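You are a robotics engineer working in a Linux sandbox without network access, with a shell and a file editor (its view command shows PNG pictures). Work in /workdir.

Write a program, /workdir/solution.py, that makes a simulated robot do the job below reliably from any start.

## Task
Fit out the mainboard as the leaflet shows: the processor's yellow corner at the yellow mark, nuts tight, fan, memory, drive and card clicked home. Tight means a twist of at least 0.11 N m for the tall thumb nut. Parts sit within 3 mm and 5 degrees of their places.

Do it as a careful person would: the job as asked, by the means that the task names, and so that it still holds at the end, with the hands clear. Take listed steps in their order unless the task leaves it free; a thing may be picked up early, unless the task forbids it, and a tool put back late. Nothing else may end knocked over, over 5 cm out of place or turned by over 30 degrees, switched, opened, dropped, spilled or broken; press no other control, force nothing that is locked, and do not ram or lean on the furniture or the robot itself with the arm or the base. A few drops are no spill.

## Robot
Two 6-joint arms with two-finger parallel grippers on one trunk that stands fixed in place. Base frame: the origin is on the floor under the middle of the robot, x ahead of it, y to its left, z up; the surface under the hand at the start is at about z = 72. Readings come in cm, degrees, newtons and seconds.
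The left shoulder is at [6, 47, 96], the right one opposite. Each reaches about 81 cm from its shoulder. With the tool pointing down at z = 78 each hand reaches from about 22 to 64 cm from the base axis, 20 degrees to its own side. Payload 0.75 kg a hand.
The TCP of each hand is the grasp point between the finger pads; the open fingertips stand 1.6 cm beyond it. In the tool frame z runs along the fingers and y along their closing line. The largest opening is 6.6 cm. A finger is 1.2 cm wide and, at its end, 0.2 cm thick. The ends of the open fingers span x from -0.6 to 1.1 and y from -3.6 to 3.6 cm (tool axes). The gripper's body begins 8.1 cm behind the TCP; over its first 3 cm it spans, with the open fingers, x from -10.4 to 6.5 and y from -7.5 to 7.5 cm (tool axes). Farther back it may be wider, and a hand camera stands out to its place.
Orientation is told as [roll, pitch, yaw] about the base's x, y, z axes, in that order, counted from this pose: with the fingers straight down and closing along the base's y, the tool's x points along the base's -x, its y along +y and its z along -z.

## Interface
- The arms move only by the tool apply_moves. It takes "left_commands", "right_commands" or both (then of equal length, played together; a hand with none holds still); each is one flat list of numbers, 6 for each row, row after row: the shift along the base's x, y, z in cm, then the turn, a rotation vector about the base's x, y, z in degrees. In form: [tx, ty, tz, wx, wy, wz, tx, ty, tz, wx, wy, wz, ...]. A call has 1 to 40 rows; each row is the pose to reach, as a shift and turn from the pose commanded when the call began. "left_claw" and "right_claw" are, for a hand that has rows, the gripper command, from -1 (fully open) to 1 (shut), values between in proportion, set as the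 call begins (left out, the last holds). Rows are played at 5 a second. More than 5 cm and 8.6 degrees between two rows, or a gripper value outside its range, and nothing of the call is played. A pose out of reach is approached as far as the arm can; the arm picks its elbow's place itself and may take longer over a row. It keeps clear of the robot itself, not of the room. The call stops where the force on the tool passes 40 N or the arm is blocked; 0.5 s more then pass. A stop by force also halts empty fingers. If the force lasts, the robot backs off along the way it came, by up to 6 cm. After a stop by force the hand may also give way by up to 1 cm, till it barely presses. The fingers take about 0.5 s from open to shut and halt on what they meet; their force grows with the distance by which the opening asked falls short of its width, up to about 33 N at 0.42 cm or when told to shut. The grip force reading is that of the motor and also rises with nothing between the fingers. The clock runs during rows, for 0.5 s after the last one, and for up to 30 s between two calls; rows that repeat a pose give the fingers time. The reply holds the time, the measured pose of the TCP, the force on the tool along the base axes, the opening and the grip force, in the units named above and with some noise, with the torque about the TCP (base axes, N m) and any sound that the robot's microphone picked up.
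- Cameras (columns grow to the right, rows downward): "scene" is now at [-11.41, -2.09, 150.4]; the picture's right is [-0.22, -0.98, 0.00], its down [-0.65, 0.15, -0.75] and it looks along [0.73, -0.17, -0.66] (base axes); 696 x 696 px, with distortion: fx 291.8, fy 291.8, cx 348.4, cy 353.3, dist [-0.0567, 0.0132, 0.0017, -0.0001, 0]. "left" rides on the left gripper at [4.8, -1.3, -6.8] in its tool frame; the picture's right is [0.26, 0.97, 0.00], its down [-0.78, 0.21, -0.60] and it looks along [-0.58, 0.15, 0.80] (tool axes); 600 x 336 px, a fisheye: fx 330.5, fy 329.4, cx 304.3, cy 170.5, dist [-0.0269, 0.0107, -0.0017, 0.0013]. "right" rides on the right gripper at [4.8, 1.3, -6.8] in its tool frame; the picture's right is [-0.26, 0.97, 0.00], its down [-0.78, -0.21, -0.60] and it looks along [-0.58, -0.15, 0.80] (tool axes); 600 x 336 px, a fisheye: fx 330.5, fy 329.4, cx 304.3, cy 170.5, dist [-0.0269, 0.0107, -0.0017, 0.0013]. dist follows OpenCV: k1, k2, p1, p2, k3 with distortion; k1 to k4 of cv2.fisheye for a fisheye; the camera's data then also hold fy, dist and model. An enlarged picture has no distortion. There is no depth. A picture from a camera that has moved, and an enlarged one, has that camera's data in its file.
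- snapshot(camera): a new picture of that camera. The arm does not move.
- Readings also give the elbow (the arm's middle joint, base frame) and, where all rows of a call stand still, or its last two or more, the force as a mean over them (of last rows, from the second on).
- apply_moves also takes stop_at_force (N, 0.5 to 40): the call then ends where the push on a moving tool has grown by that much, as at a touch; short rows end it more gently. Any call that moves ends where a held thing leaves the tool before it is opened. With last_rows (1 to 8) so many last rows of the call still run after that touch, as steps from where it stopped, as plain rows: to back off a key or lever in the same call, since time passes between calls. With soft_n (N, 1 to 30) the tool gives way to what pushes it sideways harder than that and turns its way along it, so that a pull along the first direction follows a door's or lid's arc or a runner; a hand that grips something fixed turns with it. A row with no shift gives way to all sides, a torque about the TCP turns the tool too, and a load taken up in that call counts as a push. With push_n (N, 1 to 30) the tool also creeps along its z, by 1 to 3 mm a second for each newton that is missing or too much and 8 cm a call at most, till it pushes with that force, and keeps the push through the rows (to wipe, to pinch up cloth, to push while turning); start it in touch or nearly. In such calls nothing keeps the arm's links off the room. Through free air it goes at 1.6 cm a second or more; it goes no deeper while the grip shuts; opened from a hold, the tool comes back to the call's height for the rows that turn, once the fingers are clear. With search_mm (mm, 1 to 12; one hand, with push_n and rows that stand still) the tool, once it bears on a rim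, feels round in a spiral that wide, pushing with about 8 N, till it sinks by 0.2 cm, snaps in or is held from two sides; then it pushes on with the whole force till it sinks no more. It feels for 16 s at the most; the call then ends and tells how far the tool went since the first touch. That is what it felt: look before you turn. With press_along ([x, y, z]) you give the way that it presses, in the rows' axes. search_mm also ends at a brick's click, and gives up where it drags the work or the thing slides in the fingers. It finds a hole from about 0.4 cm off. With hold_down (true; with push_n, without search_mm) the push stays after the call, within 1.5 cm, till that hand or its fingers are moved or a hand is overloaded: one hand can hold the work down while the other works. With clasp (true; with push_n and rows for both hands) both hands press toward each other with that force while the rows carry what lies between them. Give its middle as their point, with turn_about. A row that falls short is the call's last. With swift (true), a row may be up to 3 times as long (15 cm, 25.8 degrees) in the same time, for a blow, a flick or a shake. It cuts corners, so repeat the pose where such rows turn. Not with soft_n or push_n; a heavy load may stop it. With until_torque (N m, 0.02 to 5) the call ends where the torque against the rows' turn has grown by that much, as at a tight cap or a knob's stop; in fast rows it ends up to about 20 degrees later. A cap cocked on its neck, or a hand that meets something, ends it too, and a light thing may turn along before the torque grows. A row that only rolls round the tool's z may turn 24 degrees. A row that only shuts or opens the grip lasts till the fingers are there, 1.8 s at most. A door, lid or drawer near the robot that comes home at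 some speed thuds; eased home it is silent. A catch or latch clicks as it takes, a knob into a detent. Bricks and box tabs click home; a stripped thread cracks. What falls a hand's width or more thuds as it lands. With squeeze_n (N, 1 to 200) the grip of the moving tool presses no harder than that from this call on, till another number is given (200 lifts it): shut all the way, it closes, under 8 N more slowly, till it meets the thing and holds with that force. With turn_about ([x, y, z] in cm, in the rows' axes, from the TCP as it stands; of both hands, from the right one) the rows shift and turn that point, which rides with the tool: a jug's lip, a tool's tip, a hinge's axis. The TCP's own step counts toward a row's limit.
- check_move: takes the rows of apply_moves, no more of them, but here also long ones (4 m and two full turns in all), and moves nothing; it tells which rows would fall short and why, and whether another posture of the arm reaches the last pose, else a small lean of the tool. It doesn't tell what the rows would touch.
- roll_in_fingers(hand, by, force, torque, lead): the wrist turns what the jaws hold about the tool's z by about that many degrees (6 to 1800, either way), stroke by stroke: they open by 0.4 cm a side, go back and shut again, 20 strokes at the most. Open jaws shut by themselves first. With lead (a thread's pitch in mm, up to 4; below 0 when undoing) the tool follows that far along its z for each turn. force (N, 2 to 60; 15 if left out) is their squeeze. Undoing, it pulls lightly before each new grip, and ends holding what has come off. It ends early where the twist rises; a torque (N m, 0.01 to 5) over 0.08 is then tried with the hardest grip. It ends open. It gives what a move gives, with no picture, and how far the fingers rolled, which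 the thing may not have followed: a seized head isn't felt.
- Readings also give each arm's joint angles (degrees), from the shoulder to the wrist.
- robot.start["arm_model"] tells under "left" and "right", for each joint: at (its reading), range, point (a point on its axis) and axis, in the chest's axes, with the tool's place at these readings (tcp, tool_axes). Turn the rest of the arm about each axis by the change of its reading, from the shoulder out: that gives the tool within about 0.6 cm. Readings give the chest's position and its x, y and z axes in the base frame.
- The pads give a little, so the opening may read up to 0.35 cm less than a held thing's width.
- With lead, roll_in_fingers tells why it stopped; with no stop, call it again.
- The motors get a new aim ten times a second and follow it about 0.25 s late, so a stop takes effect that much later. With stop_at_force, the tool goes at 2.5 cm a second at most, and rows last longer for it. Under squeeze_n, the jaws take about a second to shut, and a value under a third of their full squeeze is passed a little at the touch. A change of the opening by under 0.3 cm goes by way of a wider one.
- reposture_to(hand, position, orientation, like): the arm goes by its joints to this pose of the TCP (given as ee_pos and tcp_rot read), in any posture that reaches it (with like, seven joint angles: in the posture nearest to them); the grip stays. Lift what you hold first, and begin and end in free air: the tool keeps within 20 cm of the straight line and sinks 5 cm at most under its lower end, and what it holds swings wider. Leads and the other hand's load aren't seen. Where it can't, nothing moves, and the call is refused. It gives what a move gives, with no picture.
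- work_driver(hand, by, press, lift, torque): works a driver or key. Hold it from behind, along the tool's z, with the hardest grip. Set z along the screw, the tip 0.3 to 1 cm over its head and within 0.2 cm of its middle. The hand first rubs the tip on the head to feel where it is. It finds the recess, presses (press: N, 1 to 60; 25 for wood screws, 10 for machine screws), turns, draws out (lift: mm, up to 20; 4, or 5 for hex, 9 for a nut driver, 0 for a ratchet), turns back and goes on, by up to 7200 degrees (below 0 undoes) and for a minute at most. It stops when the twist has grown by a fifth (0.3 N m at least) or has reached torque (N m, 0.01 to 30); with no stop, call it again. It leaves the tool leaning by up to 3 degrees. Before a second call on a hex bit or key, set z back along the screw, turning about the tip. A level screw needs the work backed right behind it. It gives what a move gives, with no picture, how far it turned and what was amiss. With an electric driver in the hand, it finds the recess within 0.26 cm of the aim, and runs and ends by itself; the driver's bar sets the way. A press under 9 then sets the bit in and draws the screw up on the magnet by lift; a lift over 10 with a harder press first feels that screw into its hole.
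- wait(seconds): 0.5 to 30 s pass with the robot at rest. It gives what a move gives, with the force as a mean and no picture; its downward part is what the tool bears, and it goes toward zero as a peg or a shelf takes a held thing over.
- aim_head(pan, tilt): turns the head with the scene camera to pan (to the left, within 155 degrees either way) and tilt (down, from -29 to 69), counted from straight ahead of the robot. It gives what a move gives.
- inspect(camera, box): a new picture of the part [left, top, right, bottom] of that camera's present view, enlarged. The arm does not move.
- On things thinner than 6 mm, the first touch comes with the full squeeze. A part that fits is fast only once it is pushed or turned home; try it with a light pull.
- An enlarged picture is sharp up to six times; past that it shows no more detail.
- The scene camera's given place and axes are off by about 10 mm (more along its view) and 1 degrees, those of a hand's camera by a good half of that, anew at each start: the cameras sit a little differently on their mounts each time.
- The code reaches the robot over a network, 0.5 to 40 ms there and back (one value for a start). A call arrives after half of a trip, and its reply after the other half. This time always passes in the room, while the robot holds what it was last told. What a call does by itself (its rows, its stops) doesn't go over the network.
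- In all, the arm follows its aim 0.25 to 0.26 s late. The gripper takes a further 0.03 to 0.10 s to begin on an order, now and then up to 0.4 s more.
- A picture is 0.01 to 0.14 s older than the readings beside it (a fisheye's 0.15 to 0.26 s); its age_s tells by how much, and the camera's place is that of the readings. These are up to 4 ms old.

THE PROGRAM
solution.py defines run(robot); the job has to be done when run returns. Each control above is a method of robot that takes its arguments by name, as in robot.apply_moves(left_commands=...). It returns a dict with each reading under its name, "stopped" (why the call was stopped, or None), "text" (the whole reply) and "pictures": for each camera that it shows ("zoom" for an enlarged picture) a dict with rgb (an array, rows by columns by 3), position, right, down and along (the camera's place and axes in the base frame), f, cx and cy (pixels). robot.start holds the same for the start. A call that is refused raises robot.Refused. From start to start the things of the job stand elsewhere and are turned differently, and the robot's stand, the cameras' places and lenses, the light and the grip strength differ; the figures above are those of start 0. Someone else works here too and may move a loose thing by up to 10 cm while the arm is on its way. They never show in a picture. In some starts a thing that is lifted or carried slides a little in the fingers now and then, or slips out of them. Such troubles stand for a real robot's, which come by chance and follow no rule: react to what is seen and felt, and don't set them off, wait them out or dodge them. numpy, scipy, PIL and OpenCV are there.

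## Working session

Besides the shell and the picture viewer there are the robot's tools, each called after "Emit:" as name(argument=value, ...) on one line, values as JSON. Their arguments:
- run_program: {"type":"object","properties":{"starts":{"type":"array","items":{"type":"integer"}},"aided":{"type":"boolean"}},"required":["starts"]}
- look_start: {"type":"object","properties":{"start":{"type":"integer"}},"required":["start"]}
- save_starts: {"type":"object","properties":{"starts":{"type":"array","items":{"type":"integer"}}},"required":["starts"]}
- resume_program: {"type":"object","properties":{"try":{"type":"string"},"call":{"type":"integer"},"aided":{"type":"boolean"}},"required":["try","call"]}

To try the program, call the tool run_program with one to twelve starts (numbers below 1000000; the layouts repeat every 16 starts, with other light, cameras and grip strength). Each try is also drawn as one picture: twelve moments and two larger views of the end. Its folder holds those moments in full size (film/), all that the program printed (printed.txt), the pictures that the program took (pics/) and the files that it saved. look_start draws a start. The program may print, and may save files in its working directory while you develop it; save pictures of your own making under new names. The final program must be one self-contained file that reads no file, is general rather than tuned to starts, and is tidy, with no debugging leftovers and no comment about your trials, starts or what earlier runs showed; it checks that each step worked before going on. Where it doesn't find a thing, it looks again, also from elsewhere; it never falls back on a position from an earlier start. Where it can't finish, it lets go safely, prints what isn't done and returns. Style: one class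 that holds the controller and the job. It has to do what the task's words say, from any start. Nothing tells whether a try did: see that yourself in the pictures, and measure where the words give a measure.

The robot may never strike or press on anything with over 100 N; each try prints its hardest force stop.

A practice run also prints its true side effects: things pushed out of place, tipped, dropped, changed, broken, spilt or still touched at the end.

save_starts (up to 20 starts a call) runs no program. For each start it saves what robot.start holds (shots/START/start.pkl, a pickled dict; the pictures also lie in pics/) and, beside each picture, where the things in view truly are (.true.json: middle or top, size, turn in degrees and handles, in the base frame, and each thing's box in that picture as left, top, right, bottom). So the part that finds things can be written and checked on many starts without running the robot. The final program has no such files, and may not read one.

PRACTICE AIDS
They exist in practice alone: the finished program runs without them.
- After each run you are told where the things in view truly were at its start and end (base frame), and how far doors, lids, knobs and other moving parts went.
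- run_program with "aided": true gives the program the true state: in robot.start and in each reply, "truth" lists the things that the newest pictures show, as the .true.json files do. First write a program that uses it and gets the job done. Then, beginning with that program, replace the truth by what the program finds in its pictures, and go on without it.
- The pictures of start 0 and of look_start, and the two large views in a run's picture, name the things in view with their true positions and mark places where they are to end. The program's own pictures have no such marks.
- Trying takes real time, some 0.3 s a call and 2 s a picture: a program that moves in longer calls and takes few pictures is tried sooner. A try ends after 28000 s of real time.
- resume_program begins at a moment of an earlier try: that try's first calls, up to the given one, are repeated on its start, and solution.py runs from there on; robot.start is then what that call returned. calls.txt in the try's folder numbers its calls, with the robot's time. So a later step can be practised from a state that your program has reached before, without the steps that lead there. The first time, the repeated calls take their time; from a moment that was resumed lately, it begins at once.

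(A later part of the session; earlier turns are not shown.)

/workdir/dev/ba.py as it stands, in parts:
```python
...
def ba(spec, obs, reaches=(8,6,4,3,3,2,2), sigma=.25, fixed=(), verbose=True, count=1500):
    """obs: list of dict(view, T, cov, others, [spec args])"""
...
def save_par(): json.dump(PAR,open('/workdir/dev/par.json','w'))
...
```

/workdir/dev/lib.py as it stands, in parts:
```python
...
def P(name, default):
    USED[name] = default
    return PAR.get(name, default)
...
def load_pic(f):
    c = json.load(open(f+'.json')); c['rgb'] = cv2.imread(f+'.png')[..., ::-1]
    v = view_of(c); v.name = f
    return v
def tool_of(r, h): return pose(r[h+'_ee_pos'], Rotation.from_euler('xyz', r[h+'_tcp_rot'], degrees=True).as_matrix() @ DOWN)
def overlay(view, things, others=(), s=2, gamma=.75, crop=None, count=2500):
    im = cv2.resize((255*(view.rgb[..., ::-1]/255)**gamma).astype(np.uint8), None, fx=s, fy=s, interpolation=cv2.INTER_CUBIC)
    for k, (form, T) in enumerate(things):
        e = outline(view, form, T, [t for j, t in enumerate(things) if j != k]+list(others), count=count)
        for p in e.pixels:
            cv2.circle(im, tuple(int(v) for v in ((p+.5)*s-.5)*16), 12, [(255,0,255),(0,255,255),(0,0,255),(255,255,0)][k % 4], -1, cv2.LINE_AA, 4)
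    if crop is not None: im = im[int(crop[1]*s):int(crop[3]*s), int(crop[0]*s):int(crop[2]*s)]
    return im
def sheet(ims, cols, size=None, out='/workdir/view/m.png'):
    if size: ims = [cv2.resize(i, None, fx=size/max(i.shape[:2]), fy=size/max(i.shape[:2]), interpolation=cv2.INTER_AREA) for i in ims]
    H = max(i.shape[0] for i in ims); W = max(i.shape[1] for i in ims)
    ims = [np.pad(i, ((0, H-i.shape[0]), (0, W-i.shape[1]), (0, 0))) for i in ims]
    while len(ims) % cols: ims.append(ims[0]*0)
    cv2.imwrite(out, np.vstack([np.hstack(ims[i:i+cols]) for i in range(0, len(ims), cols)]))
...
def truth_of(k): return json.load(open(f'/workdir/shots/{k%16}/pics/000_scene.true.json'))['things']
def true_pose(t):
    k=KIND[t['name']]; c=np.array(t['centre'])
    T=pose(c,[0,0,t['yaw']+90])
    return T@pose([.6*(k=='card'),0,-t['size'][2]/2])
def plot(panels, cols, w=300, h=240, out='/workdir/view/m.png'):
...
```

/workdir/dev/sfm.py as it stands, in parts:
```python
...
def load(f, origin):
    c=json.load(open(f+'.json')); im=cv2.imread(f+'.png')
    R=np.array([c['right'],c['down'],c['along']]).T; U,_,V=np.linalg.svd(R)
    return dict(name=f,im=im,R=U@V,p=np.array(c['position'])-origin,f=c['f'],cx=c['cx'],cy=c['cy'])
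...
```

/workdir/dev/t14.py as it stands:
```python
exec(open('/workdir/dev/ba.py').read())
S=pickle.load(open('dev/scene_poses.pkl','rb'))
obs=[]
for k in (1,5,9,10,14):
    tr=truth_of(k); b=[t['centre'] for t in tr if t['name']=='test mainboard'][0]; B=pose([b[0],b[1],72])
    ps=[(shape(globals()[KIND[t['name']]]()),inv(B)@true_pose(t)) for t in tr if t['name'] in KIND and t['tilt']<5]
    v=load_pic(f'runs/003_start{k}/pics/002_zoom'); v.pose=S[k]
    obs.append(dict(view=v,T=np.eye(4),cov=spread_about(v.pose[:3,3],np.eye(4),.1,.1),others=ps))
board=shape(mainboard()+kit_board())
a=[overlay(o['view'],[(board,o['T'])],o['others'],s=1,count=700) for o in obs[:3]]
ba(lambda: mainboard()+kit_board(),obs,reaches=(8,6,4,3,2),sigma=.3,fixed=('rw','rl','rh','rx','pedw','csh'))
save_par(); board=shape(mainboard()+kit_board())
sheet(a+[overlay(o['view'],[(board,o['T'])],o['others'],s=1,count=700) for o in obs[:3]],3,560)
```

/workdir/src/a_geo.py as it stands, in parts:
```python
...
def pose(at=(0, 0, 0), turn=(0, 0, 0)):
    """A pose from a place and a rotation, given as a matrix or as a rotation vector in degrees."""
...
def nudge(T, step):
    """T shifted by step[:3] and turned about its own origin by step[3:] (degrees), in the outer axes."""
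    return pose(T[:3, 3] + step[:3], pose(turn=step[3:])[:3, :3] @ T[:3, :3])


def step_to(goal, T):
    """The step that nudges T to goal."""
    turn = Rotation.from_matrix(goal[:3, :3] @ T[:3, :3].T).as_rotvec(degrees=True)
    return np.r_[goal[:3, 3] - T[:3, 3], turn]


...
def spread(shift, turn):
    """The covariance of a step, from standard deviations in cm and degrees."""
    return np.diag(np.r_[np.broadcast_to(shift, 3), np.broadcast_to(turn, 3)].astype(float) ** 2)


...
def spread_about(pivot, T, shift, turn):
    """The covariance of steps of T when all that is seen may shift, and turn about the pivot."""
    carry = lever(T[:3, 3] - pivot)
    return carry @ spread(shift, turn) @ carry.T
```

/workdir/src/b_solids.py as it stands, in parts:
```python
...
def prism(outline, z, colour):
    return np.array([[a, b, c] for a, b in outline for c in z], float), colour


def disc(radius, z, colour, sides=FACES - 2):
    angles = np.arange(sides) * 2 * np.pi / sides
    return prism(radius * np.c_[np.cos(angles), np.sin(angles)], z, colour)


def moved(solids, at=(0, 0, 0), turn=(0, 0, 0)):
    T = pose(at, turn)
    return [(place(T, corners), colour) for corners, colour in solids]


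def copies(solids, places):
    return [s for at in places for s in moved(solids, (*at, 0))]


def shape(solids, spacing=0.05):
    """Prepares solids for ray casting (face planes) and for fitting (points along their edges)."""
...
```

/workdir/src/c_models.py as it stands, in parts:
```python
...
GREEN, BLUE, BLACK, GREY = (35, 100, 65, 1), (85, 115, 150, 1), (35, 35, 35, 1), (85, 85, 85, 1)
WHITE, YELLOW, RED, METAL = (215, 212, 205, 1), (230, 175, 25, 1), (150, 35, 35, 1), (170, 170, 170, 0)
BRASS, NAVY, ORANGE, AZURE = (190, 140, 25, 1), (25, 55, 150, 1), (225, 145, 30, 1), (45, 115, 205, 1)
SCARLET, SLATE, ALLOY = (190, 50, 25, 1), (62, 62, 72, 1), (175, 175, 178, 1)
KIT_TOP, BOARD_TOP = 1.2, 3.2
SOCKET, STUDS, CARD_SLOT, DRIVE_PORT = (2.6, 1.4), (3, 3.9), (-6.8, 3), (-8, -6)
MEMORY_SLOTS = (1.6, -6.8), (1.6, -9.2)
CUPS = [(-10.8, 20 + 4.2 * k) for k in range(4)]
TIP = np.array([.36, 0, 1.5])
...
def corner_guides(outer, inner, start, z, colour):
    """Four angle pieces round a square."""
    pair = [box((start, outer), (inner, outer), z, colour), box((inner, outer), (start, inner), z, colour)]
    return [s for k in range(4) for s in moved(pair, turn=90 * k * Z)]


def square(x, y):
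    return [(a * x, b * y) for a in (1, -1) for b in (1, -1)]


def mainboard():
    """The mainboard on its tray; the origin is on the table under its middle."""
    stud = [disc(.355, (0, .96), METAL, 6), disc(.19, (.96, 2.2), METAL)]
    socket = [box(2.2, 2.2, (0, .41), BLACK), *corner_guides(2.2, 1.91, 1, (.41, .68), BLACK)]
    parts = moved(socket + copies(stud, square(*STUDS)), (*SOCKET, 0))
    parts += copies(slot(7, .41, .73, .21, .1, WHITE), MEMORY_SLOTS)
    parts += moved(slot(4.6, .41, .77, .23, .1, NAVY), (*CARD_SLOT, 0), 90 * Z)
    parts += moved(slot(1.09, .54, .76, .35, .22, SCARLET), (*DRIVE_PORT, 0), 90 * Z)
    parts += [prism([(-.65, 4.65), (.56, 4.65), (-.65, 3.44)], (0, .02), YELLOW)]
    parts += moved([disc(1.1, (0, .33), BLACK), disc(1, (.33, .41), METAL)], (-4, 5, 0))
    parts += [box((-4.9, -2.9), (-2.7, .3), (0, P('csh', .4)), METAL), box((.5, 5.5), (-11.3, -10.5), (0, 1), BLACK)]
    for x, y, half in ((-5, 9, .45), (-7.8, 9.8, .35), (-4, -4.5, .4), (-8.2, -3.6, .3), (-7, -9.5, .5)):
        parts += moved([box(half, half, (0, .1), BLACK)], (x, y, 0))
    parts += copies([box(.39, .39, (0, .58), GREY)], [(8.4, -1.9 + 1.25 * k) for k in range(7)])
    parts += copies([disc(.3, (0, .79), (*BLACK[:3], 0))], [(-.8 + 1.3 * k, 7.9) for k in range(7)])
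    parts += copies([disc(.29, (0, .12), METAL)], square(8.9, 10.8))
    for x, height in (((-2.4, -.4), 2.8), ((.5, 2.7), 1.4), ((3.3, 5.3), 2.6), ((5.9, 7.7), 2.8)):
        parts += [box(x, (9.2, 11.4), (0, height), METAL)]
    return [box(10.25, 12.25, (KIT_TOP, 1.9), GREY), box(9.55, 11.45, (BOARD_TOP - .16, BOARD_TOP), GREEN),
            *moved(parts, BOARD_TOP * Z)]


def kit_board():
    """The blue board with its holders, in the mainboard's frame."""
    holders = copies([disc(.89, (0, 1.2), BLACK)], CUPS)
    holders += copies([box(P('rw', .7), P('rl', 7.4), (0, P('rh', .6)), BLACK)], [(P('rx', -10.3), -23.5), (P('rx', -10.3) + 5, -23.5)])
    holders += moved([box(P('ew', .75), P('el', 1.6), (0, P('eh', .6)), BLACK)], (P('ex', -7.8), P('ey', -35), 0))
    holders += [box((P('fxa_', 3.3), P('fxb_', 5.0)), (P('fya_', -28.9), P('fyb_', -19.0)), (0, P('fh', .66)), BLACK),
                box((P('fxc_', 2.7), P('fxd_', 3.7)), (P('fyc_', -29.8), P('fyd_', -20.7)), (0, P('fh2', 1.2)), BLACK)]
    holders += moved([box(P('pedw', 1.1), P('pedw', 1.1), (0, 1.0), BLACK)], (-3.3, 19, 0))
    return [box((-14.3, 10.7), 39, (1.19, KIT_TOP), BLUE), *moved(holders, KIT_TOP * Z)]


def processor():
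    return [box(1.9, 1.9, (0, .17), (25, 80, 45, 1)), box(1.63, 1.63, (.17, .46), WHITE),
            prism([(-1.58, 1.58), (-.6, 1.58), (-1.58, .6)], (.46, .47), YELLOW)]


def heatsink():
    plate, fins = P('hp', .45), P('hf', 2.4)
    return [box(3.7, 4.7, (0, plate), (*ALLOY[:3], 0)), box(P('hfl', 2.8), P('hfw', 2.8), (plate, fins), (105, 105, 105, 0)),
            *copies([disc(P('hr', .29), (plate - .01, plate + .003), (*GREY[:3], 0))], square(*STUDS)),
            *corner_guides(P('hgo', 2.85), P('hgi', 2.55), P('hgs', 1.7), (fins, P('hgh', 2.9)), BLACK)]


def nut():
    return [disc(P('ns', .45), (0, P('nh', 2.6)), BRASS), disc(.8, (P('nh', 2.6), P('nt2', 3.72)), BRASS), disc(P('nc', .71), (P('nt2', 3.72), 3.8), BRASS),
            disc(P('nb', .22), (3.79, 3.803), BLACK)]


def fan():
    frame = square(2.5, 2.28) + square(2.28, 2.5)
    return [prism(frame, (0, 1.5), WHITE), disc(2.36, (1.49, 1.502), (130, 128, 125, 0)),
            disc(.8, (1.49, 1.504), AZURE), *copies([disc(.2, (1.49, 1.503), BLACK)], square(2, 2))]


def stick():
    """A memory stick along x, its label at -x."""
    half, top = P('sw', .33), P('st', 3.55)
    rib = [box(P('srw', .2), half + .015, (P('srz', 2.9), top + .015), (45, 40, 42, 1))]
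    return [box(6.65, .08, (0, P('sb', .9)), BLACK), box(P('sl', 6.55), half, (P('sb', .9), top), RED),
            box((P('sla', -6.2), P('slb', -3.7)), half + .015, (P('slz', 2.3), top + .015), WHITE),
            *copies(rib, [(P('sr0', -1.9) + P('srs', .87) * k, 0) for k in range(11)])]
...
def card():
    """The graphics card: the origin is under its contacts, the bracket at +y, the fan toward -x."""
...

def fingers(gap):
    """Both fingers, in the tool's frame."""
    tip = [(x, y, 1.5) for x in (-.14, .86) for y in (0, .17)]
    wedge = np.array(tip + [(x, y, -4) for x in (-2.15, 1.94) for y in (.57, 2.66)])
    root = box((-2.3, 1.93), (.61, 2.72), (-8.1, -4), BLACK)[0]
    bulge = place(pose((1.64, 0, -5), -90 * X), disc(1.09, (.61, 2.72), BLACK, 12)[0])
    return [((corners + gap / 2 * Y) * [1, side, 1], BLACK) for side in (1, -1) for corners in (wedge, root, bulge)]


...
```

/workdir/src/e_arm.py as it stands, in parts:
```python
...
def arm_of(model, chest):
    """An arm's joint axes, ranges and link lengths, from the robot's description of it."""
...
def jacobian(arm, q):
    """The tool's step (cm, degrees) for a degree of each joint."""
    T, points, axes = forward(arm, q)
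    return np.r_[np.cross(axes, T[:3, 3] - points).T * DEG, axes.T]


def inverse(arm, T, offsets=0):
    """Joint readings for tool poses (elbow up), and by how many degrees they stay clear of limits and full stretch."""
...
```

View /workdir/view/m.png

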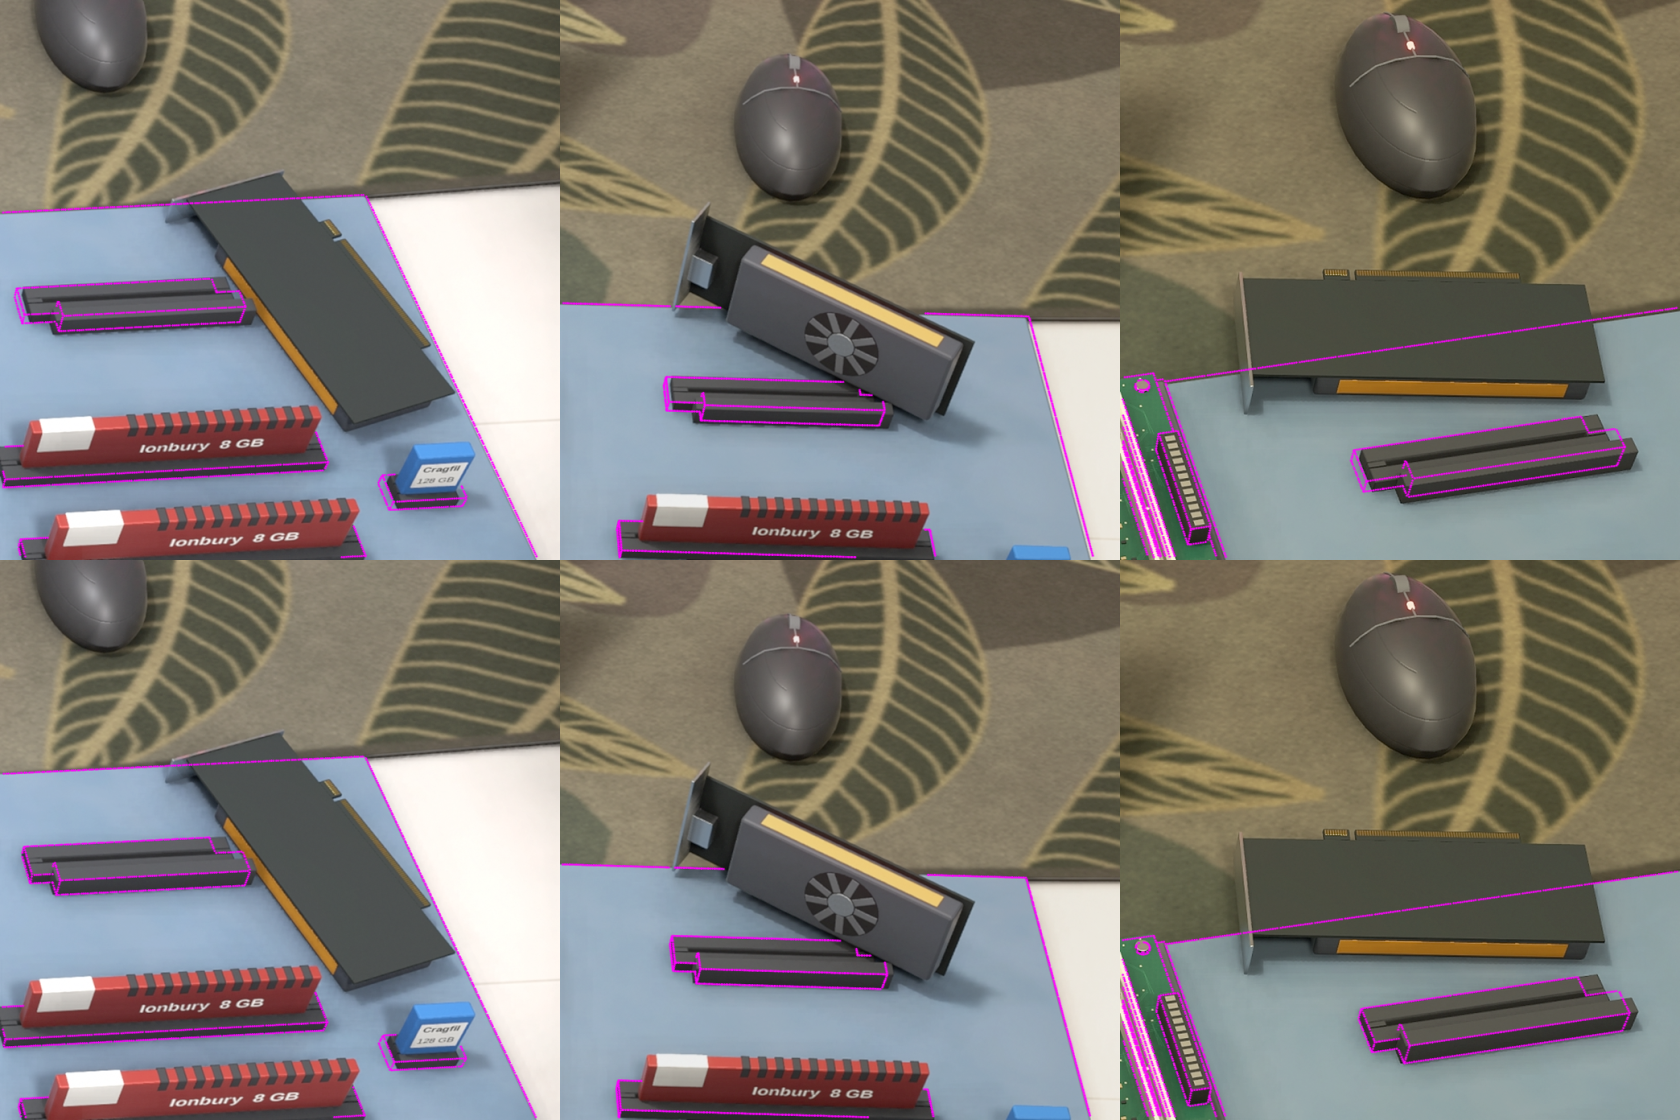

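```bash
cd /workdir; python3 - <<'E'
import json
p=json.load(open('dev/par.json')); p['fya_']=-29.55; p['fyc_']=-30.55; json.dump(p,open('dev/par.json','w'))
E
python3 dev/t14.py
cat > dev/t15.py <<'E'
exec(open('/workdir/dev/ba.py').read())
S=pickle.load(open('dev/scene_poses.pkl','rb'))
board=shape(mainboard()+kit_board()); form=shape(card()); obs=[]
def tilted(t,sign):
    T=pose(t['centre'],[0,0,t['yaw']+90])@pose(turn=[0,sign*t['tilt'],0])
    return T@pose([.6,0,-3.5])
for k in (1,2,4,5,6,9,10,14,15,7,8,11):
    tr=truth_of(k); b=[t['centre'] for t in tr if t['name']=='test mainboard'][0]; B=pose([b[0],b[1],72])
    t=[t for t in tr if t['name']=='graphics card'][0]
    v=load_pic(f'runs/003_start{k}/pics/002_zoom'); v.pose=S[k]
    f=fit(v,board,np.eye(4),spread_about(v.pose[:3,3],np.eye(4),.1,.1)); v.pose=inv(f.pose)@v.pose
    T=inv(B)@tilted(t,-1); f=fit(v,form,T,spread(.25,2 if t['tilt']<91 else 5))
    print(k,t['tilt'],t['yaw'],round(f.support,2),step_to(f.pose,T),f.pose[:3,3])
    if f.support>.4: obs.append(dict(view=v,T=f.pose,cov=spread(.1,1),others=[]))
V,TH=pickle.load(open('runs/008_start12/views.pkl','rb'))
jaws=shape(fingers(6.6)); T=[T for k,T in TH if k=='card'][0]
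for v in V:
    if v.target=='card':
        v.rgb=v.rgb.astype(np.float32); f=fit(v,form,T,spread(.25,1),[(jaws,v.jaws),(board,np.eye(4))]); print(round(f.support,2),step_to(f.pose,T),f.pose[:3,3])
        obs.append(dict(view=v,T=f.pose,cov=spread(.1,.5),others=[(jaws,v.jaws),(board,np.eye(4))]))
ba(card,obs,reaches=(8,6,4,3,2,2),sigma=.3)
save_par(); form=shape(card())
sheet([overlay(o['view'],[(form,o['T'])],o['others'],s=1,count=700) for o in [obs[i] for i in (0,3,4,5,-1,-2,-3,-4)]],4,450)
E
python3 dev/t15.py
```

```text
support [0.74 0.77 0.64 0.67 0.66]
ew 0.727, el 1.658, eh 0.669, ex -7.826, ey -35.022, fxa_ 3.323, fxb_ 5.171, fya_ -29.698, fyb_ -19.375, fh 0.657, fxc_ 2.519, fxd_ 3.726, fyc_ -30.348, fyd_ -20.343, fh2 1.145
1 90 -165.0 0.64 [-0.48 -0.04  0.57  0.95 -1.41  0.76] [  3.62 -36.63   3.17]
2 106 -95.0 0.69 [-0.51 -0.11  0.85  2.26  1.26  0.3 ] [  4.08 -28.79   5.29]
4 0 -90.0 0.75 [ 0.22 -0.16 -0.41  0.89  0.68  0.9 ] [  4.32 -24.16   0.79]
5 0 -124.0 0.79 [ 0.86 -0.42 -0.77 -0.59 -1.49  0.35] [  7.86 -27.25   0.43]
6 0 75.0 0.64 [-0.02  0.11 -0.2   1.16  1.28  0.96] [  0.5  -28.84   1.  ]
9 90 -102.0 0.64 [-0.51  0.05  0.99  0.73  0.02  0.32] [ 13.12 -23.98   3.59]
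10 90 32.0 0.59 [ 0.16  0.33 -0.11 -3.73  0.14 -1.55] [  4.51 -32.21   2.49]
14 90 180.0 0.64 [-0.07 -0.25 -0.06  0.26 -1.38  0.4 ] [  5.43 -19.25   2.54]
15 0 -90.0 0.78 [ 0.83 -0.43 -0.82  0.22 -1.59  0.28] [  4.93 -24.43   0.38]
7 75 109.0 0.66 [-0.37  0.17  0.14 -6.59 -1.46 -0.93] [ -1.21 -30.58   3.02]
8 111 -97.0 0.71 [-0.52 -0.05  0.81  3.16  1.88  0.11] [  4.81 -25.52   5.82]
11 90 102.0 0.65 [-0.31  0.22  0.33  8.25  2.02 -0.83] [ -0.13 -33.51   3.63]
0.85 [ 0.08 -0.09 -0.09 -0.46 -0.8  -0.2 ] [  4.18 -24.09   1.11]
0.75 [ 0.01 -0.26  0.21 -1.38 -0.26 -0.2 ] [  4.11 -24.26   1.41]
0.72 [ 0.28 -0.08 -0.1  -0.76 -2.75  0.37] [  4.38 -24.08   1.1 ]
0.79 [ 0.   -0.02  0.04  0.34 -0.29  0.33] [  4.1  -24.02   1.24]
0.8 [ 0.03  0.   -0.03  0.08 -0.19  0.27] [  4.13 -24.     1.17]
support [0.64 0.65 0.76 0.73 0.64 0.61 0.54 0.71 0.75 0.74 0.7  0.62 0.71 0.64 0.55 0.71 0.69]
gf -1.408, gt 5.879, gfr 2.019, gfh 0.684, gya -7.369, gyb 7.537, gb 0.597, gpt 6.148, gca -4.596, gcb 4.673, gsa -6.921, gsb 4.648, gs0 1.202, goa -1.157, gob -0.336, goc -6.043, god 3.680, gba -1.570, gbb 0.168, gbc 0.367, gbd 6.946, gpa -0.738, gpb 6.325, gpc 2.734, gpd 3.944, gfy -1.572, gfz 3.428
```

```bash
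cd /workdir; sed -i 's/obs.append(dict(view=v,T=f.pose,cov=spread(.1,1),others=\[\]))/obs.append(dict(view=v,T=f.pose,prior=T,cov=spread(.06,3),others=[]))/; s/obs.append(dict(view=v,T=f.pose,cov=spread(.1,.5)/obs.append(dict(view=v,T=f.pose,prior=T,cov=spread(.06,.5)/; s/pose(\[.6,0,-3.5\])/pose([.7,0,-3.5])/' dev/t15.py; python3 dev/t15.py >/dev/null; python3 dev/t15.py
```

```text
1 90 -165.0 0.73 [-0.23  0.16  0.38 -0.21 -0.29 -0.2 ] [  3.88 -36.42   3.08]
2 106 -95.0 0.76 [-0.07 -0.07  0.11  2.4  -1.    0.63] [  4.49 -28.75   4.65]
4 0 -90.0 0.87 [ 0.08 -0.07 -0.02  0.16 -0.28  0.19] [  4.28 -24.07   1.18]
5 0 -124.0 0.86 [ 0.12 -0.03 -0.   -0.11 -0.04 -0.22] [  7.2  -26.92   1.2 ]
6 0 75.0 0.76 [-0.02  0.05  0.12  0.29  0.14  0.45] [  0.41 -28.87   1.32]
9 90 -102.0 0.73 [ 0.09 -0.05  0.04  0.69 -0.42  0.5 ] [ 13.71 -24.08   2.74]
10 90 32.0 0.73 [ 0.14 -0.07  0.09  0.17  0.68 -0.22] [  4.49 -32.6    2.79]
14 90 180.0 0.8 [ 0.16  0.02 -0.14  0.    0.08 -0.09] [  5.66 -18.98   2.56]
15 0 -90.0 0.87 [ 0.11 -0.08 -0.06  0.2  -0.34  0.22] [  4.31 -24.08   1.14]
7 75 109.0 0.85 [ 0.24 -0.17 -0.23 -5.5  -1.96 -0.38] [ -0.62 -30.93   2.74]
8 111 -97.0 0.82 [-0.07 -0.09 -0.04  3.02  0.03  0.21] [  5.23 -25.56   5.07]
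11 90 102.0 0.63 [-0.39  0.11  0.3  10.32 -0.64  0.31] [ -0.22 -33.62   3.7 ]
0.83 [-0.   -0.1   0.17 -0.85 -0.23 -0.45] [  4.1  -24.1    1.37]
0.62 [ 0.07  0.76 -0.49  2.79  0.48  0.12] [  4.17 -23.24   0.71]
0.65 [ 0.25 -0.01  0.12 -0.55 -2.35  0.42] [  4.35 -24.01   1.32]
0.81 [ 0.03  0.09  0.14  0.14 -0.11  0.21] [  4.13 -23.91   1.34]
0.79 [ 0.04  0.16  0.15 -0.08 -0.11  0.14] [  4.14 -23.84   1.35]
support [0.63 0.65 0.76 0.75 0.64 0.63 0.64 0.71 0.76 0.73 0.71 0.61 0.72 0.64 0.55 0.7  0.68]
gf -1.409, gt 5.887, gfr 2.009, gfh 0.676, gya -7.516, gyb 7.382, gb 0.596, gpt 6.162, gca -4.745, gcb 4.722, gsa -7.071, gsb 4.490, gs0 1.233, goa -1.150, gob -0.329, goc -6.127, god 3.527, gba -1.566, gbb 0.183, gbc 0.363, gbd 6.952, gpa -0.732, gpb 6.163, gpc 2.752, gpd 3.960, gfy -1.700, gfz 3.459
```

View /workdir/view/m.png

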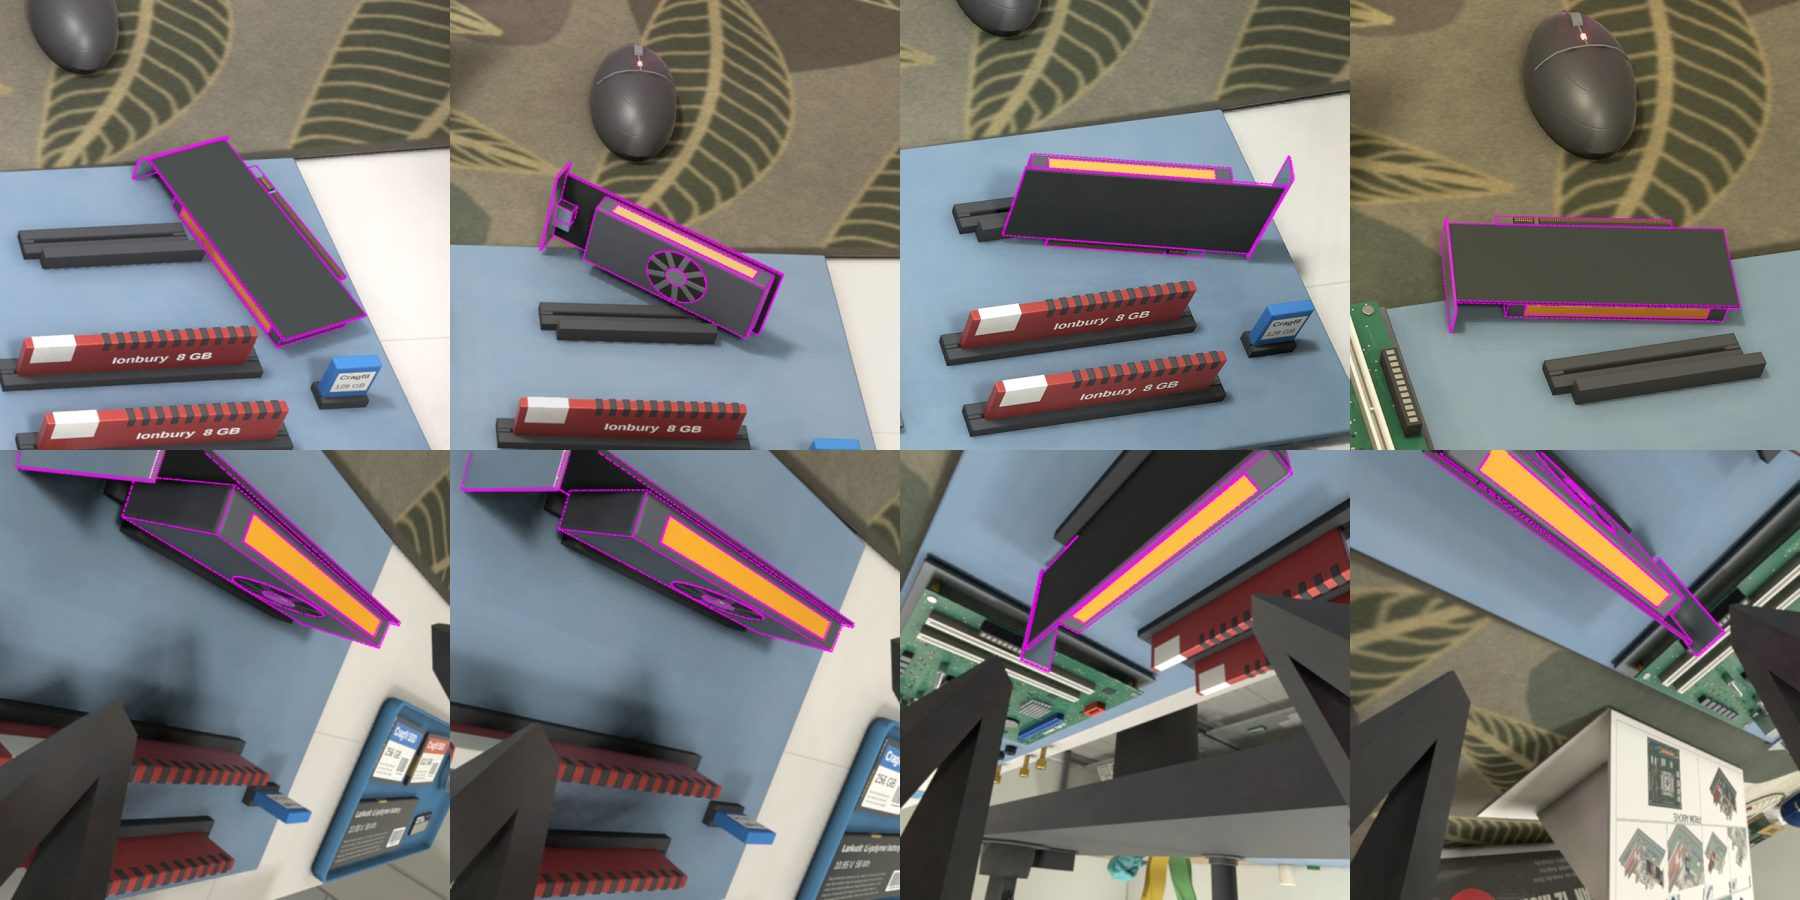

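```bash
cd /workdir; python3 - <<'E'
import json
p=json.load(open('dev/par.json')); p['gcb']=3.7
for k in 'gya gyb gca gcb gsa gsb goc god gpb gfy'.split(): p[k]+=.52
json.dump(p,open('dev/par.json','w'))
E
sed -i 's/pose(\[.7,0,-3.5\])/pose([.75,-.52,-3.5])/; s/if k==.card.\]\[0\]/if k=="card"][0]@pose([.15,-.52,0])/' dev/t15.py; sed -i "s/pose(\[.6\*(k=='card'),0,/pose([.75*(k=='card'),-.52*(k=='card'),/" dev/lib.py; python3 dev/t15.py | tail -8; python3 - <<'E'
import json
p=json.load(open('/workdir/dev/par.json'))
print({k:round(p[k],3) for k in 'hp hp0 hf hfl hfw hr hgo hgi hgs ns nh nt2 nc nb sw st srw srz sb sl sla slb slz sr0 srs vw vpw vpl vb vll vla vlb lid lidh subh'.split()})
E
```

```text
11 90 102.0 0.65 [-0.5   0.14  0.46 10.35 -0.5   0.4 ] [ -0.43 -33.08   3.91]
0.83 [-0.16 -0.1   0.18 -0.86 -0.26 -0.45] [  4.09 -24.62   1.38]
0.75 [-0.11 -0.27  0.36 -2.03 -0.31 -0.32] [  4.14 -24.79   1.56]
0.65 [-0.25  0.53 -0.45  2.46 -2.17 -1.26] [  4.   -23.99   0.75]
0.81 [-0.12  0.1   0.13  0.15 -0.1   0.21] [  4.13 -24.42   1.33]
0.79 [-0.1   0.17  0.15 -0.1  -0.13  0.14] [  4.15 -24.35   1.35]
support [0.63 0.67 0.76 0.76 0.64 0.63 0.65 0.71 0.77 0.74 0.73 0.62 0.71 0.64 0.54 0.7  0.68]
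gf -1.411, gt 5.883, gfr 2.009, gfh 0.675, gya -7.001, gyb 7.898, gb 0.596, gpt 6.156, gca -4.230, gcb 4.273, gsa -6.554, gsb 5.006, gs0 1.223, goa -1.152, gob -0.330, goc -5.611, god 4.043, gba -1.567, gbb 0.183, gbc 0.360, gbd 6.945, gpa -0.734, gpb 6.677, gpc 2.744, gpd 3.953, gfy -1.185, gfz 3.455
{'hp': 0.646, 'hp0': 0.521, 'hf': 2.461, 'hfl': 2.825, 'hfw': 2.822, 'hr': 0.297, 'hgo': 2.826, 'hgi': 2.564, 'hgs': 1.757, 'ns': 0.45, 'nh': 2.492, 'nt2': 3.714, 'nc': 0.711, 'nb': 0.241, 'sw': 0.352, 'st': 3.627, 'srw': 0.195, 'srz': 2.948, 'sb': 0.78, 'sl': 6.576, 'sla': -6.155, 'slb': -3.78, 'slz': 2.042, 'sr0': -1.973, 'srs': 0.796, 'vw': 0.405, 'vpw': 0.2, 'vpl': 0.9, 'vb': 0.777, 'vll': 1.088, 'vla': 1.267, 'vlb': 3.132, 'lid': 1.629, 'lidh': 0.617, 'subh': 0.325}
```

```bash
cd /workdir; python3 - <<'E'
s=open('src/c_models.py').read()
a=s.index('def kit_board'); b=s.index('def fingers')
new='''def kit_board():
    """The blue board with its holders, in the mainboard's frame."""
    holders = copies([disc(.89, (0, 1.2), BLACK)], CUPS) + copies([box(1.16, 1.16, (0, 1), BLACK)], [PEDESTAL])
    holders += copies([box(.9, 7.55, (0, .66), BLACK)], STICK_HOLDERS)
    holders += copies([box(.73, 1.66, (0, .66), BLACK)], [DRIVE_HOLDER])
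    holders += copies([box(.92, 5.15, (0, .66), BLACK), box((-1.73, -.52), (-5.8, 4.2), (0, 1.15), BLACK)], [CARD_HOLDER])
    return [box((-14.3, 10.7), 39, (KIT_TOP - .01, KIT_TOP), BLUE), *moved(holders, KIT_TOP * Z)]


def processor():
    return [box(1.9, 1.9, (0, .17), (25, 80, 45, 1)), box(1.63, 1.63, (.17, .46), WHITE),
            prism([(-1.58, 1.58), (-.6, 1.58), (-1.58, .6)], (.46, .47), YELLOW)]


def heatsink():
    plate, fins = P('hp', .6), P('hf', 2.45)
    return [box(3.7, 4.7, (0, plate), (*ALLOY[:3], 0)), box(2.82, 2.82, (plate, fins), (105, 105, 105, 0)),
            *copies([disc(.29, (plate - .01, plate + .003), (*GREY[:3], 0))], square(*STUDS)),
            *corner_guides(2.82, 2.56, 1.75, (fins, 2.9), BLACK)]


def nut():
    return [disc(.45, (0, P('nh', 2.5)), BRASS), disc(.8, (P('nh', 2.5), 3.71), BRASS), disc(.71, (3.71, 3.8), BRASS),
            disc(.24, (3.79, 3.803), BLACK)]


def fan():
    frame = square(2.5, 2.28) + square(2.28, 2.5)
    return [prism(frame, (0, 1.5), WHITE), disc(2.36, (1.49, 1.502), (130, 128, 125, 0)),
            disc(.8, (1.49, 1.504), AZURE), *copies([disc(.2, (1.49, 1.503), BLACK)], square(2, 2))]


def stick():
    """A memory stick along x, its label at -x."""
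    rib = [box(.195, .365, (2.93, 3.625), (45, 40, 42, 1))]
    return [box(6.65, .08, (0, .78), BLACK), box(6.57, .35, (.78, 3.61), RED), box((-6.16, -3.78), .365, (2.04, 3.625), WHITE),
            *copies(rib, [(-1.98 + .797 * k, 0) for k in range(11)])]


def drive():
    """The drive, its label toward -x."""
    return [box(.2, .9, (0, .78), BLACK), box(.4, 1.3, (.78, 3.6), AZURE), box(.41, 1.09, (1.27, 3.13), WHITE)]


def card():
    """The graphics card: the origin is under the middle of its contacts, the bracket at +y, the fan toward -x."""
    rotor = [disc(2, (0, .01), (25, 25, 25, 0)), disc(.675, (0, .02), (130, 140, 155, 0))]
    return [box(.08, (-7, 7.9), (.65, 6.2), (42, 46, 42, 1)), box(.08, 4.25, (0, .65), (120, 95, 35, 0)),
            box((-1.41, -.08), (-6.56, 5), (1.27, 5.93), SLATE), box((-1.15, -.33), (-5.61, 4.04), (5.93, 5.94), ORANGE),
            box((-1.57, .18), (7.9, 8), (.4, 7), METAL), box((-.73, -.08), (6.68, 7.9), (2.79, 4), METAL),
            *moved(rotor, (-1.41, -1.19, 3.5), -90 * Y)]


'''
s=s[:a]+new+s[b:]
s=s.replace("P('csh', .4)",".7").replace("CUPS = [","PEDESTAL, DRIVE_HOLDER, CARD_HOLDER = (-3.3, 19), (-7.8, -35), (4.25, -24.55)\nSTICK_HOLDERS = (-10.3, -23.5), (-5.3, -23.5)\nCUPS = [")
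open('src/c_models.py','w').write(s)
E
cat > dev/t16.py <<'E'
exec(open('/workdir/dev/lib.py').read())
L=pickle.load(open('runs/008_start12/log.pkl','rb')); st=pickle.load(open('shots/12/start.pkl','rb'))
chest=pose(st['chest position'],np.transpose(st['chest axes']))
print(np.array(st['arm_model']['right']['range']))
for h in ('left','right'):
    arm=arm_of(st['arm_model'][h],chest); aim=tool_of(st,h); D=[];Tq=[]; print(arm)
    for name,k,r in L:
        if name!='apply_moves': continue
        if r['stopped']: break
        if h+'_commands' not in k: continue
        aim=nudge(aim,np.array(k[h+'_commands'][-6:])); q=inverse(arm,tool_of(r,h))[0]; qa=inverse(arm,aim)[0]
        J=jacobian(arm,q); F=np.array(r[h+'_force']); M=np.array(r[h+'_wrist_torque'])
        D.append(qa-q); Tq.append(-(J[:3].T/DEG/100@F+J[3:].T@M))
    D,Tq=np.array(D),np.array(Tq)
    for j in range(6):
        A=np.c_[D[:,j],np.ones(len(D))]; c=np.linalg.lstsq(A,Tq[:,j],rcond=None)[0]; print(h,j,c,np.std(A@c-Tq[:,j]).round(3),np.std(D[:,j]).round(2),len(D))
plot([(f'j{j}',[(D[:,j],Tq[:,j])]) for j in range(6)],3)
E
python3 dev/t16.py
```

```text
[[-175.  175.]
 [-104.   70.]
 [   0.    0.]
 [   2.  178.]
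 [-175.  175.]
 [-105.  126.]
 [-175.  175.]]
namespace(shoulder=array([ 5.99, 46.99, 96.  ]), sense=np.float64(-1.0), range=array([[-175.,  175.],
       [-104.,   70.],
       [   2.,  178.],
       [-175.,  175.],
       [-105.,  126.],
       [-175.,  175.]]), upper=np.float64(30.583945134661747), fore=np.float64(29.997243206668173), hand=np.float64(19.972415978043315), crank=np.float64(-11.24483978079136))
left 0 [0.02 0.44] 0.837 6.8 18
left 1 [-0.04 -0.42] 1.213 3.6 18
left 2 [0.03 0.02] 2.671 5.54 18
left 3 [ 0.01 -0.04] 0.266 6.18 18
left 4 [0.02 0.23] 1.806 9.99 18
left 5 [0. 0.] 0.058 7.12 18
namespace(shoulder=array([  5.99, -47.01,  96.  ]), sense=np.float64(1.0), range=array([[-175.,  175.],
       [-104.,   70.],
       [   2.,  178.],
       [-175.,  175.],
       [-105.,  126.],
       [-175.,  175.]]), upper=np.float64(30.586817421889453), fore=np.float64(30.006127707520008), hand=np.float64(19.98106353525758), crank=np.float64(-11.228720097353076))
right 0 [-0.04 -0.11] 0.257 5.4 17
right 1 [ 0.02 -0.14] 0.35 7.66 17
right 2 [0.  0.6] 1.155 5.13 17
right 3 [-0.01  0.09] 0.189 12.53 17
right 4 [-0.01  0.21] 0.564 7.23 17
right 5 [-0.  0.] 0.028 21.02 17
```

```bash
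cd /workdir; ls runs/006_start3 runs/007_start4 runs/008_start12; cut -c1-220 runs/008_start12/log.txt | head -30; echo ...; cut -c1-220 runs/008_start12/log.txt | tail -32; cat dev/t9.py | head -20
```

```text
runs/006_start3:
calls.txt
film
film.png
log.pkl
pics
printed.txt
solution.py

runs/007_start4:
calls.txt
film
film.png
log.pkl
pics
printed.txt
solution.py

runs/008_start12:
calls.txt
film
film.png
log.pkl
log.txt
pics
printed.txt
solution.py
views.pkl
[2 11s] board miss [ 0.23 -0.41  0.55 -1.09  0.52 -0.57]
[3 11s] True [-0.76 -1.04 -0.18  0.27 -2.65  0.85]
[4 13s] board miss [ 0.12 -0.16  0.54 -1.01  0.05 -0.55]
[5 13s] True [ 0.03 -0.07 -0.02  0.15  0.03  0.  ]
[6 16s] processor miss [ 0.02 -0.11 -0.26  0.05 -1.2   0.65]
[7 16s] True [ 0.23 -0.15  0.17 -0.45 -0.59 -0.21]
[8 21s] processor miss [-0.02  0.46 -1.68 -0.5   1.28 -0.68]
[9 21s] True [-0.13  0.52 -0.39 -0.48 -0.49 -0.2 ]
[10 25s] processor miss [ 0.28 -0.26  0.63 -2.17 -0.7  -0.06]
[11 25s] True [-0.06 -0.2   0.08  0.31  1.37 -0.51]
[12 30s] fan miss [ 0.05 -0.35  0.45 -1.11 -2.21 -0.02]
[13 30s] True [ 0.16 -0.04  0.15 -0.14  0.06 -0.12]
[14 38s] fan miss [ 0.01 -0.07  0.92 -2.71 -1.43 -0.09]
[15 38s] True [ 0.13 -0.03  0.49 -0.1   0.01 -0.21]
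[16 41s] fan miss [-0.14 -0.11 -0.04 -2.19 -0.22 -0.06]
[17 41s] True [-0.09 -0.2  -0.18  0.45 -0.47  0.2 ]
[18 45s] heatsink miss [-0.04  0.08 -0.52 -1.7   0.29  0.53]
[19 45s] True [-0.07  0.12 -0.1  -0.3   0.36 -0.2 ]
[20 46s] heatsink miss [-0.01 -0.11 -0.39 -0.96 -0.11  0.26]
[21 46s] True [ 0.03  0.04  0.07  0.14 -0.1   0.02]
[22 50s] heatsink miss [-0.14 -0.09 -0.06 -0.1  -1.33 -0.94]
[23 50s] True [0.   0.04 0.05 0.05 0.22 0.01]
[24 54s] heatsink miss [ 0.18  0.26  0.23 -0.12 -1.58 -1.07]
[25 54s] True [-0.01 -0.19 -0.07 -0.25 -0.    0.03]
[26 58s] heatsink miss [ 0.06  0.15 -0.19 -1.46 -0.18 -0.58]
[27 58s] True [-0.18  0.12  0.15  0.34 -0.2   0.25]
[28 62s] apply_moves ["left hand out of reach, approached as far as the arm can: row 15 (row 15: the arm would meet the robot's body; short by 2.0 cm and 7.0 degrees)"]
[28 62s] nut miss [ -5.43  -4.43  -2.23  -0.92 -17.58  -5.35]
[29 62s] True [ 0.08  0.07 -0.1   0.18  0.48  0.21]
[30 66s] nut miss [-0.01 -0.05  0.65 -1.59 -0.7  -1.65]
...
[70 149s] apply_moves ['stops so far: 2, the hardest at 44 N', 'stopped in row 7 (right hand): the force on the tool passed its limit at 42 N (the readings are from after the stop); the commanded pose is now the measured
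[70 149s] settle [-1.26 -1.96 -2.47 -1.87  4.06 -2.35] [0.16 1.18 0.5  0.23 0.14 0.07]
[71 151s] apply_moves ['stops so far: 2, the hardest at 44 N']
[71 151s] settle [-1.13 -1.93 -2.26 -2.06  3.96 -2.25] [0.16 1.26 0.58 0.24 0.22 0.16]
[72 153s] apply_moves ['stops so far: 3, the hardest at 44 N', 'stopped in row 7 (right hand): the force on the tool passed its limit at 43 N (the readings are from after the stop); the commanded pose is now the measured
[73 154s] apply_moves ['stops so far: 3, the hardest at 44 N']
[73 154s] 0.2 [ 1.42  2.1   1.78  1.83 -3.97  2.13] [-1.95  2.14  1.37 -0.6   0.85  0.64] [-6.6, 11.9, 25.7] [-0.78, 0.04, 0.05]
[74 155s] apply_moves ['stops so far: 3, the hardest at 44 N']
[74 155s] 0.4 [ 1.44  2.1   1.77  1.83 -3.97  2.13] [-1.94  2.41  1.4  -0.6   0.55  0.66] [-3.1, 13.4, 26.2] [-0.96, 0.33, 0.07]
[75 156s] apply_moves ['stops so far: 3, the hardest at 44 N']
[75 156s] 0.6 [ 1.55  2.13  1.69  1.94 -4.17  2.13] [-1.92  2.54  1.46 -0.67  0.58  0.73] [-5.3, 11.8, 29.4] [-0.96, 0.37, 0.0]
[76 157s] apply_moves ['stops so far: 3, the hardest at 44 N']
[76 157s] 0.8 [ 1.62  2.12  1.59  2.04 -4.36  2.13] [-1.85  2.72  1.4  -0.74  0.68  0.86] [-4.8, 13.8, 29.5] [-1.04, 0.3, 0.01]
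[77 157s] true vs model [-0.01 -0.21  0.18 -1.03 -0.65 -0.38]
[78 158s] apply_moves ['stops so far: 3, the hardest at 44 N']
[78 158s] 1.0 [ 1.73  2.15  1.54  2.05 -4.66  2.12] [-1.88  2.92  1.42 -0.58  0.75  0.69] [-3.4, 14.0, 30.6] [-1.09, 0.3, 0.05]
[79 159s] apply_moves ['stops so far: 3, the hardest at 44 N']
[79 159s] 1.2 [ 1.81  2.21  1.48  2.16 -4.76  2.13] [-1.88  3.07  1.52 -0.7   0.62  0.79] [-4.5, 13.1, 33.0] [-1.13, 0.32, 0.0]
[80 160s] apply_moves ['stops so far: 3, the hardest at 44 N']
[80 160s] 1.4 [ 1.15  2.    0.07  1.64 -3.09  0.88] [-1.91  1.5   1.27 -0.77  0.69 -0.42] [-0.3, 15.8, 21.5] [-0.99, 0.32, -0.15]
[81 161s] apply_moves ['stops so far: 3, the hardest at 44 N']
[81 161s] 1.6 [ 1.09  1.98 -0.06  1.75 -2.89  1.18] [-1.83  1.64  1.23 -1.11  0.45  0.24] [-3.9, 16.1, 24.3] [-1.1, 0.39, -0.12]
[82 162s] apply_moves ['stops so far: 3, the hardest at 44 N']
[82 162s] 1.8 [ 1.06  1.99 -0.28  1.74 -2.9   1.17] [-1.85  1.65  1.15 -1.09  0.52  0.19] [-1.1, 16.4, 23.1] [-1.14, 0.38, -0.11]
[83 163s] apply_moves ['stops so far: 3, the hardest at 44 N']
[83 163s] 2.0 [ 1.06  1.98 -0.38  1.84 -2.89  1.17] [-1.8   1.83  1.07 -1.27  0.45  0.39] [-2.5, 15.4, 25.2] [-1.28, 0.43, -0.12]
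[84 164s] apply_moves ['stops so far: 3, the hardest at 44 N']
[84 164s] 2.2 [ 1.09  1.98 -0.4   1.83 -2.99  0.97] [-1.82  2.11  1.03 -1.18  0.3   0.1 ] [-1.9, 15.6, 30.8] [-1.28, 0.54, -0.27]
[85 165s] apply_moves ['stops so far: 3, the hardest at 44 N']
[85 165s] 2.4 [ 1.1   1.98 -0.41  1.82 -2.99  0.87] [-1.82  2.4   1.02 -1.17  0.02 -0.01] [-4.2, 15.6, 33.2] [-1.44, 0.49, -0.26]
[86 166s] apply_moves ['stops so far: 4, the hardest at 44 N', 'stopped in row 2 (right hand): the force on the tool passed its limit at 40 N (the readings are from after the stop); the commanded pose is now the measured
[87 169s] apply_moves ['stops so far: 4, the hardest at 44 N']
exec(open('/workdir/dev/ba.py').read())
A={}
for d in ('006_start3','007_start4'):
  L,s=pickle.load(open(f'runs/{d}/log.pkl','rb'))
  for h in ('left','right'):
    arm=arm_of(s['arm_model'][h],pose([0,0,96]))
    A[d,h]=np.array([np.r_[inverse(arm,l['cmd'][h])[0]-inverse(arm,tool_of(l['reply'],h))[0],step_to(l['cmd'][h],tool_of(l['reply'],h))] for l in L[4:]])
a,b=A['006_start3','right'],A['007_start4','right']
for i in range(18,40): print(a[i,:6],b[i,:6],a[i,6:])
x=a[28:40]-a[28:40].mean(0); y=b[28:40]-b[28:40].mean(0)
print(x.std(0),(x*y).mean(0)/x.std(0)/y.std(0))
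print(np.corrcoef(np.concatenate([v[26:40,6:]-v[26:40,6:].mean(0) for v in A.values()]).T))
print(a[54:,:6])
```

```bash
cd /workdir; grep -h "stopped in row" runs/008_start12/log.txt | head -2; cat > dev/t16.py <<'E'
exec(open('/workdir/dev/ba.py').read())
D=[];Tq=[]
for d in ('006_start3','007_start4'):
  L,s=pickle.load(open(f'runs/{d}/log.pkl','rb'))
  for h in ('left','right'):
    arm=arm_of(s['arm_model'][h],pose([0,0,96]))
    for l in L[4:]:
        r=l['reply']; q=inverse(arm,tool_of(r,h))[0]; qa=inverse(arm,l['cmd'][h])[0]
        J=jacobian(arm,q); F=np.array(r[h+'_force']); M=np.array(r[h+'_wrist_torque'])
        D.append(qa-q); Tq.append(-(J[:3].T/DEG/100@F+J[3:].T@M))
n=len(D)
L=pickle.load(open('runs/008_start12/log.pkl','rb')); aim=None; h='right'
for name,k,r in L:
    if name!='apply_moves': continue
    if r['stopped']: aim=tool_of(r,h); continue
    if aim is None or 'right_commands' not in k: continue
    aim=nudge(aim,np.array(k[h+'_commands'][-6:])); q=inverse(arm,tool_of(r,h))[0]; qa=inverse(arm,aim)[0]
    J=jacobian(arm,q); F=np.array(r[h+'_force']); M=np.array(r[h+'_wrist_torque'])
    D.append(qa-q); Tq.append(-(J[:3].T/DEG/100@F+J[3:].T@M))
D,Tq=np.array(D),np.array(Tq)
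for j in range(6):
    A=np.c_[D[:n,j],np.ones(n)]; c=np.linalg.lstsq(A,Tq[:n,j],rcond=None)[0]; print(j,c.round(3),np.std(A@c-Tq[:n,j]).round(3),np.std(D[:n,j]).round(2),len(D))
plot([(f'j{j}',[(D[:n,j],Tq[:n,j]),(D[n:,j],Tq[n:,j])]) for j in range(6)],3)
E
python3 dev/t16.py
```

```text
[67 144s] apply_moves ['stops so far: 1, the hardest at 44 N', 'stopped in row 38 (right hand): the force on the tool passed its limit at 44 N (the readings are from after the stop); the commanded pose is now the measured one']
[70 149s] apply_moves ['stops so far: 2, the hardest at 44 N', 'stopped in row 7 (right hand): the force on the tool passed its limit at 42 N (the readings are from after the stop); the commanded pose is now the measured one']
0 [ 0.4  -0.09] 0.268 0.22 331
1 [-0.  -0.3] 0.715 0.87 331
2 [4.   3.34] 2.332 0.46 331
3 [0.09 0.07] 0.152 0.53 331
4 [ 1.71 -0.04] 1.822 0.57 331
5 [ 0.02 -0.01] 0.05 0.49 331
```

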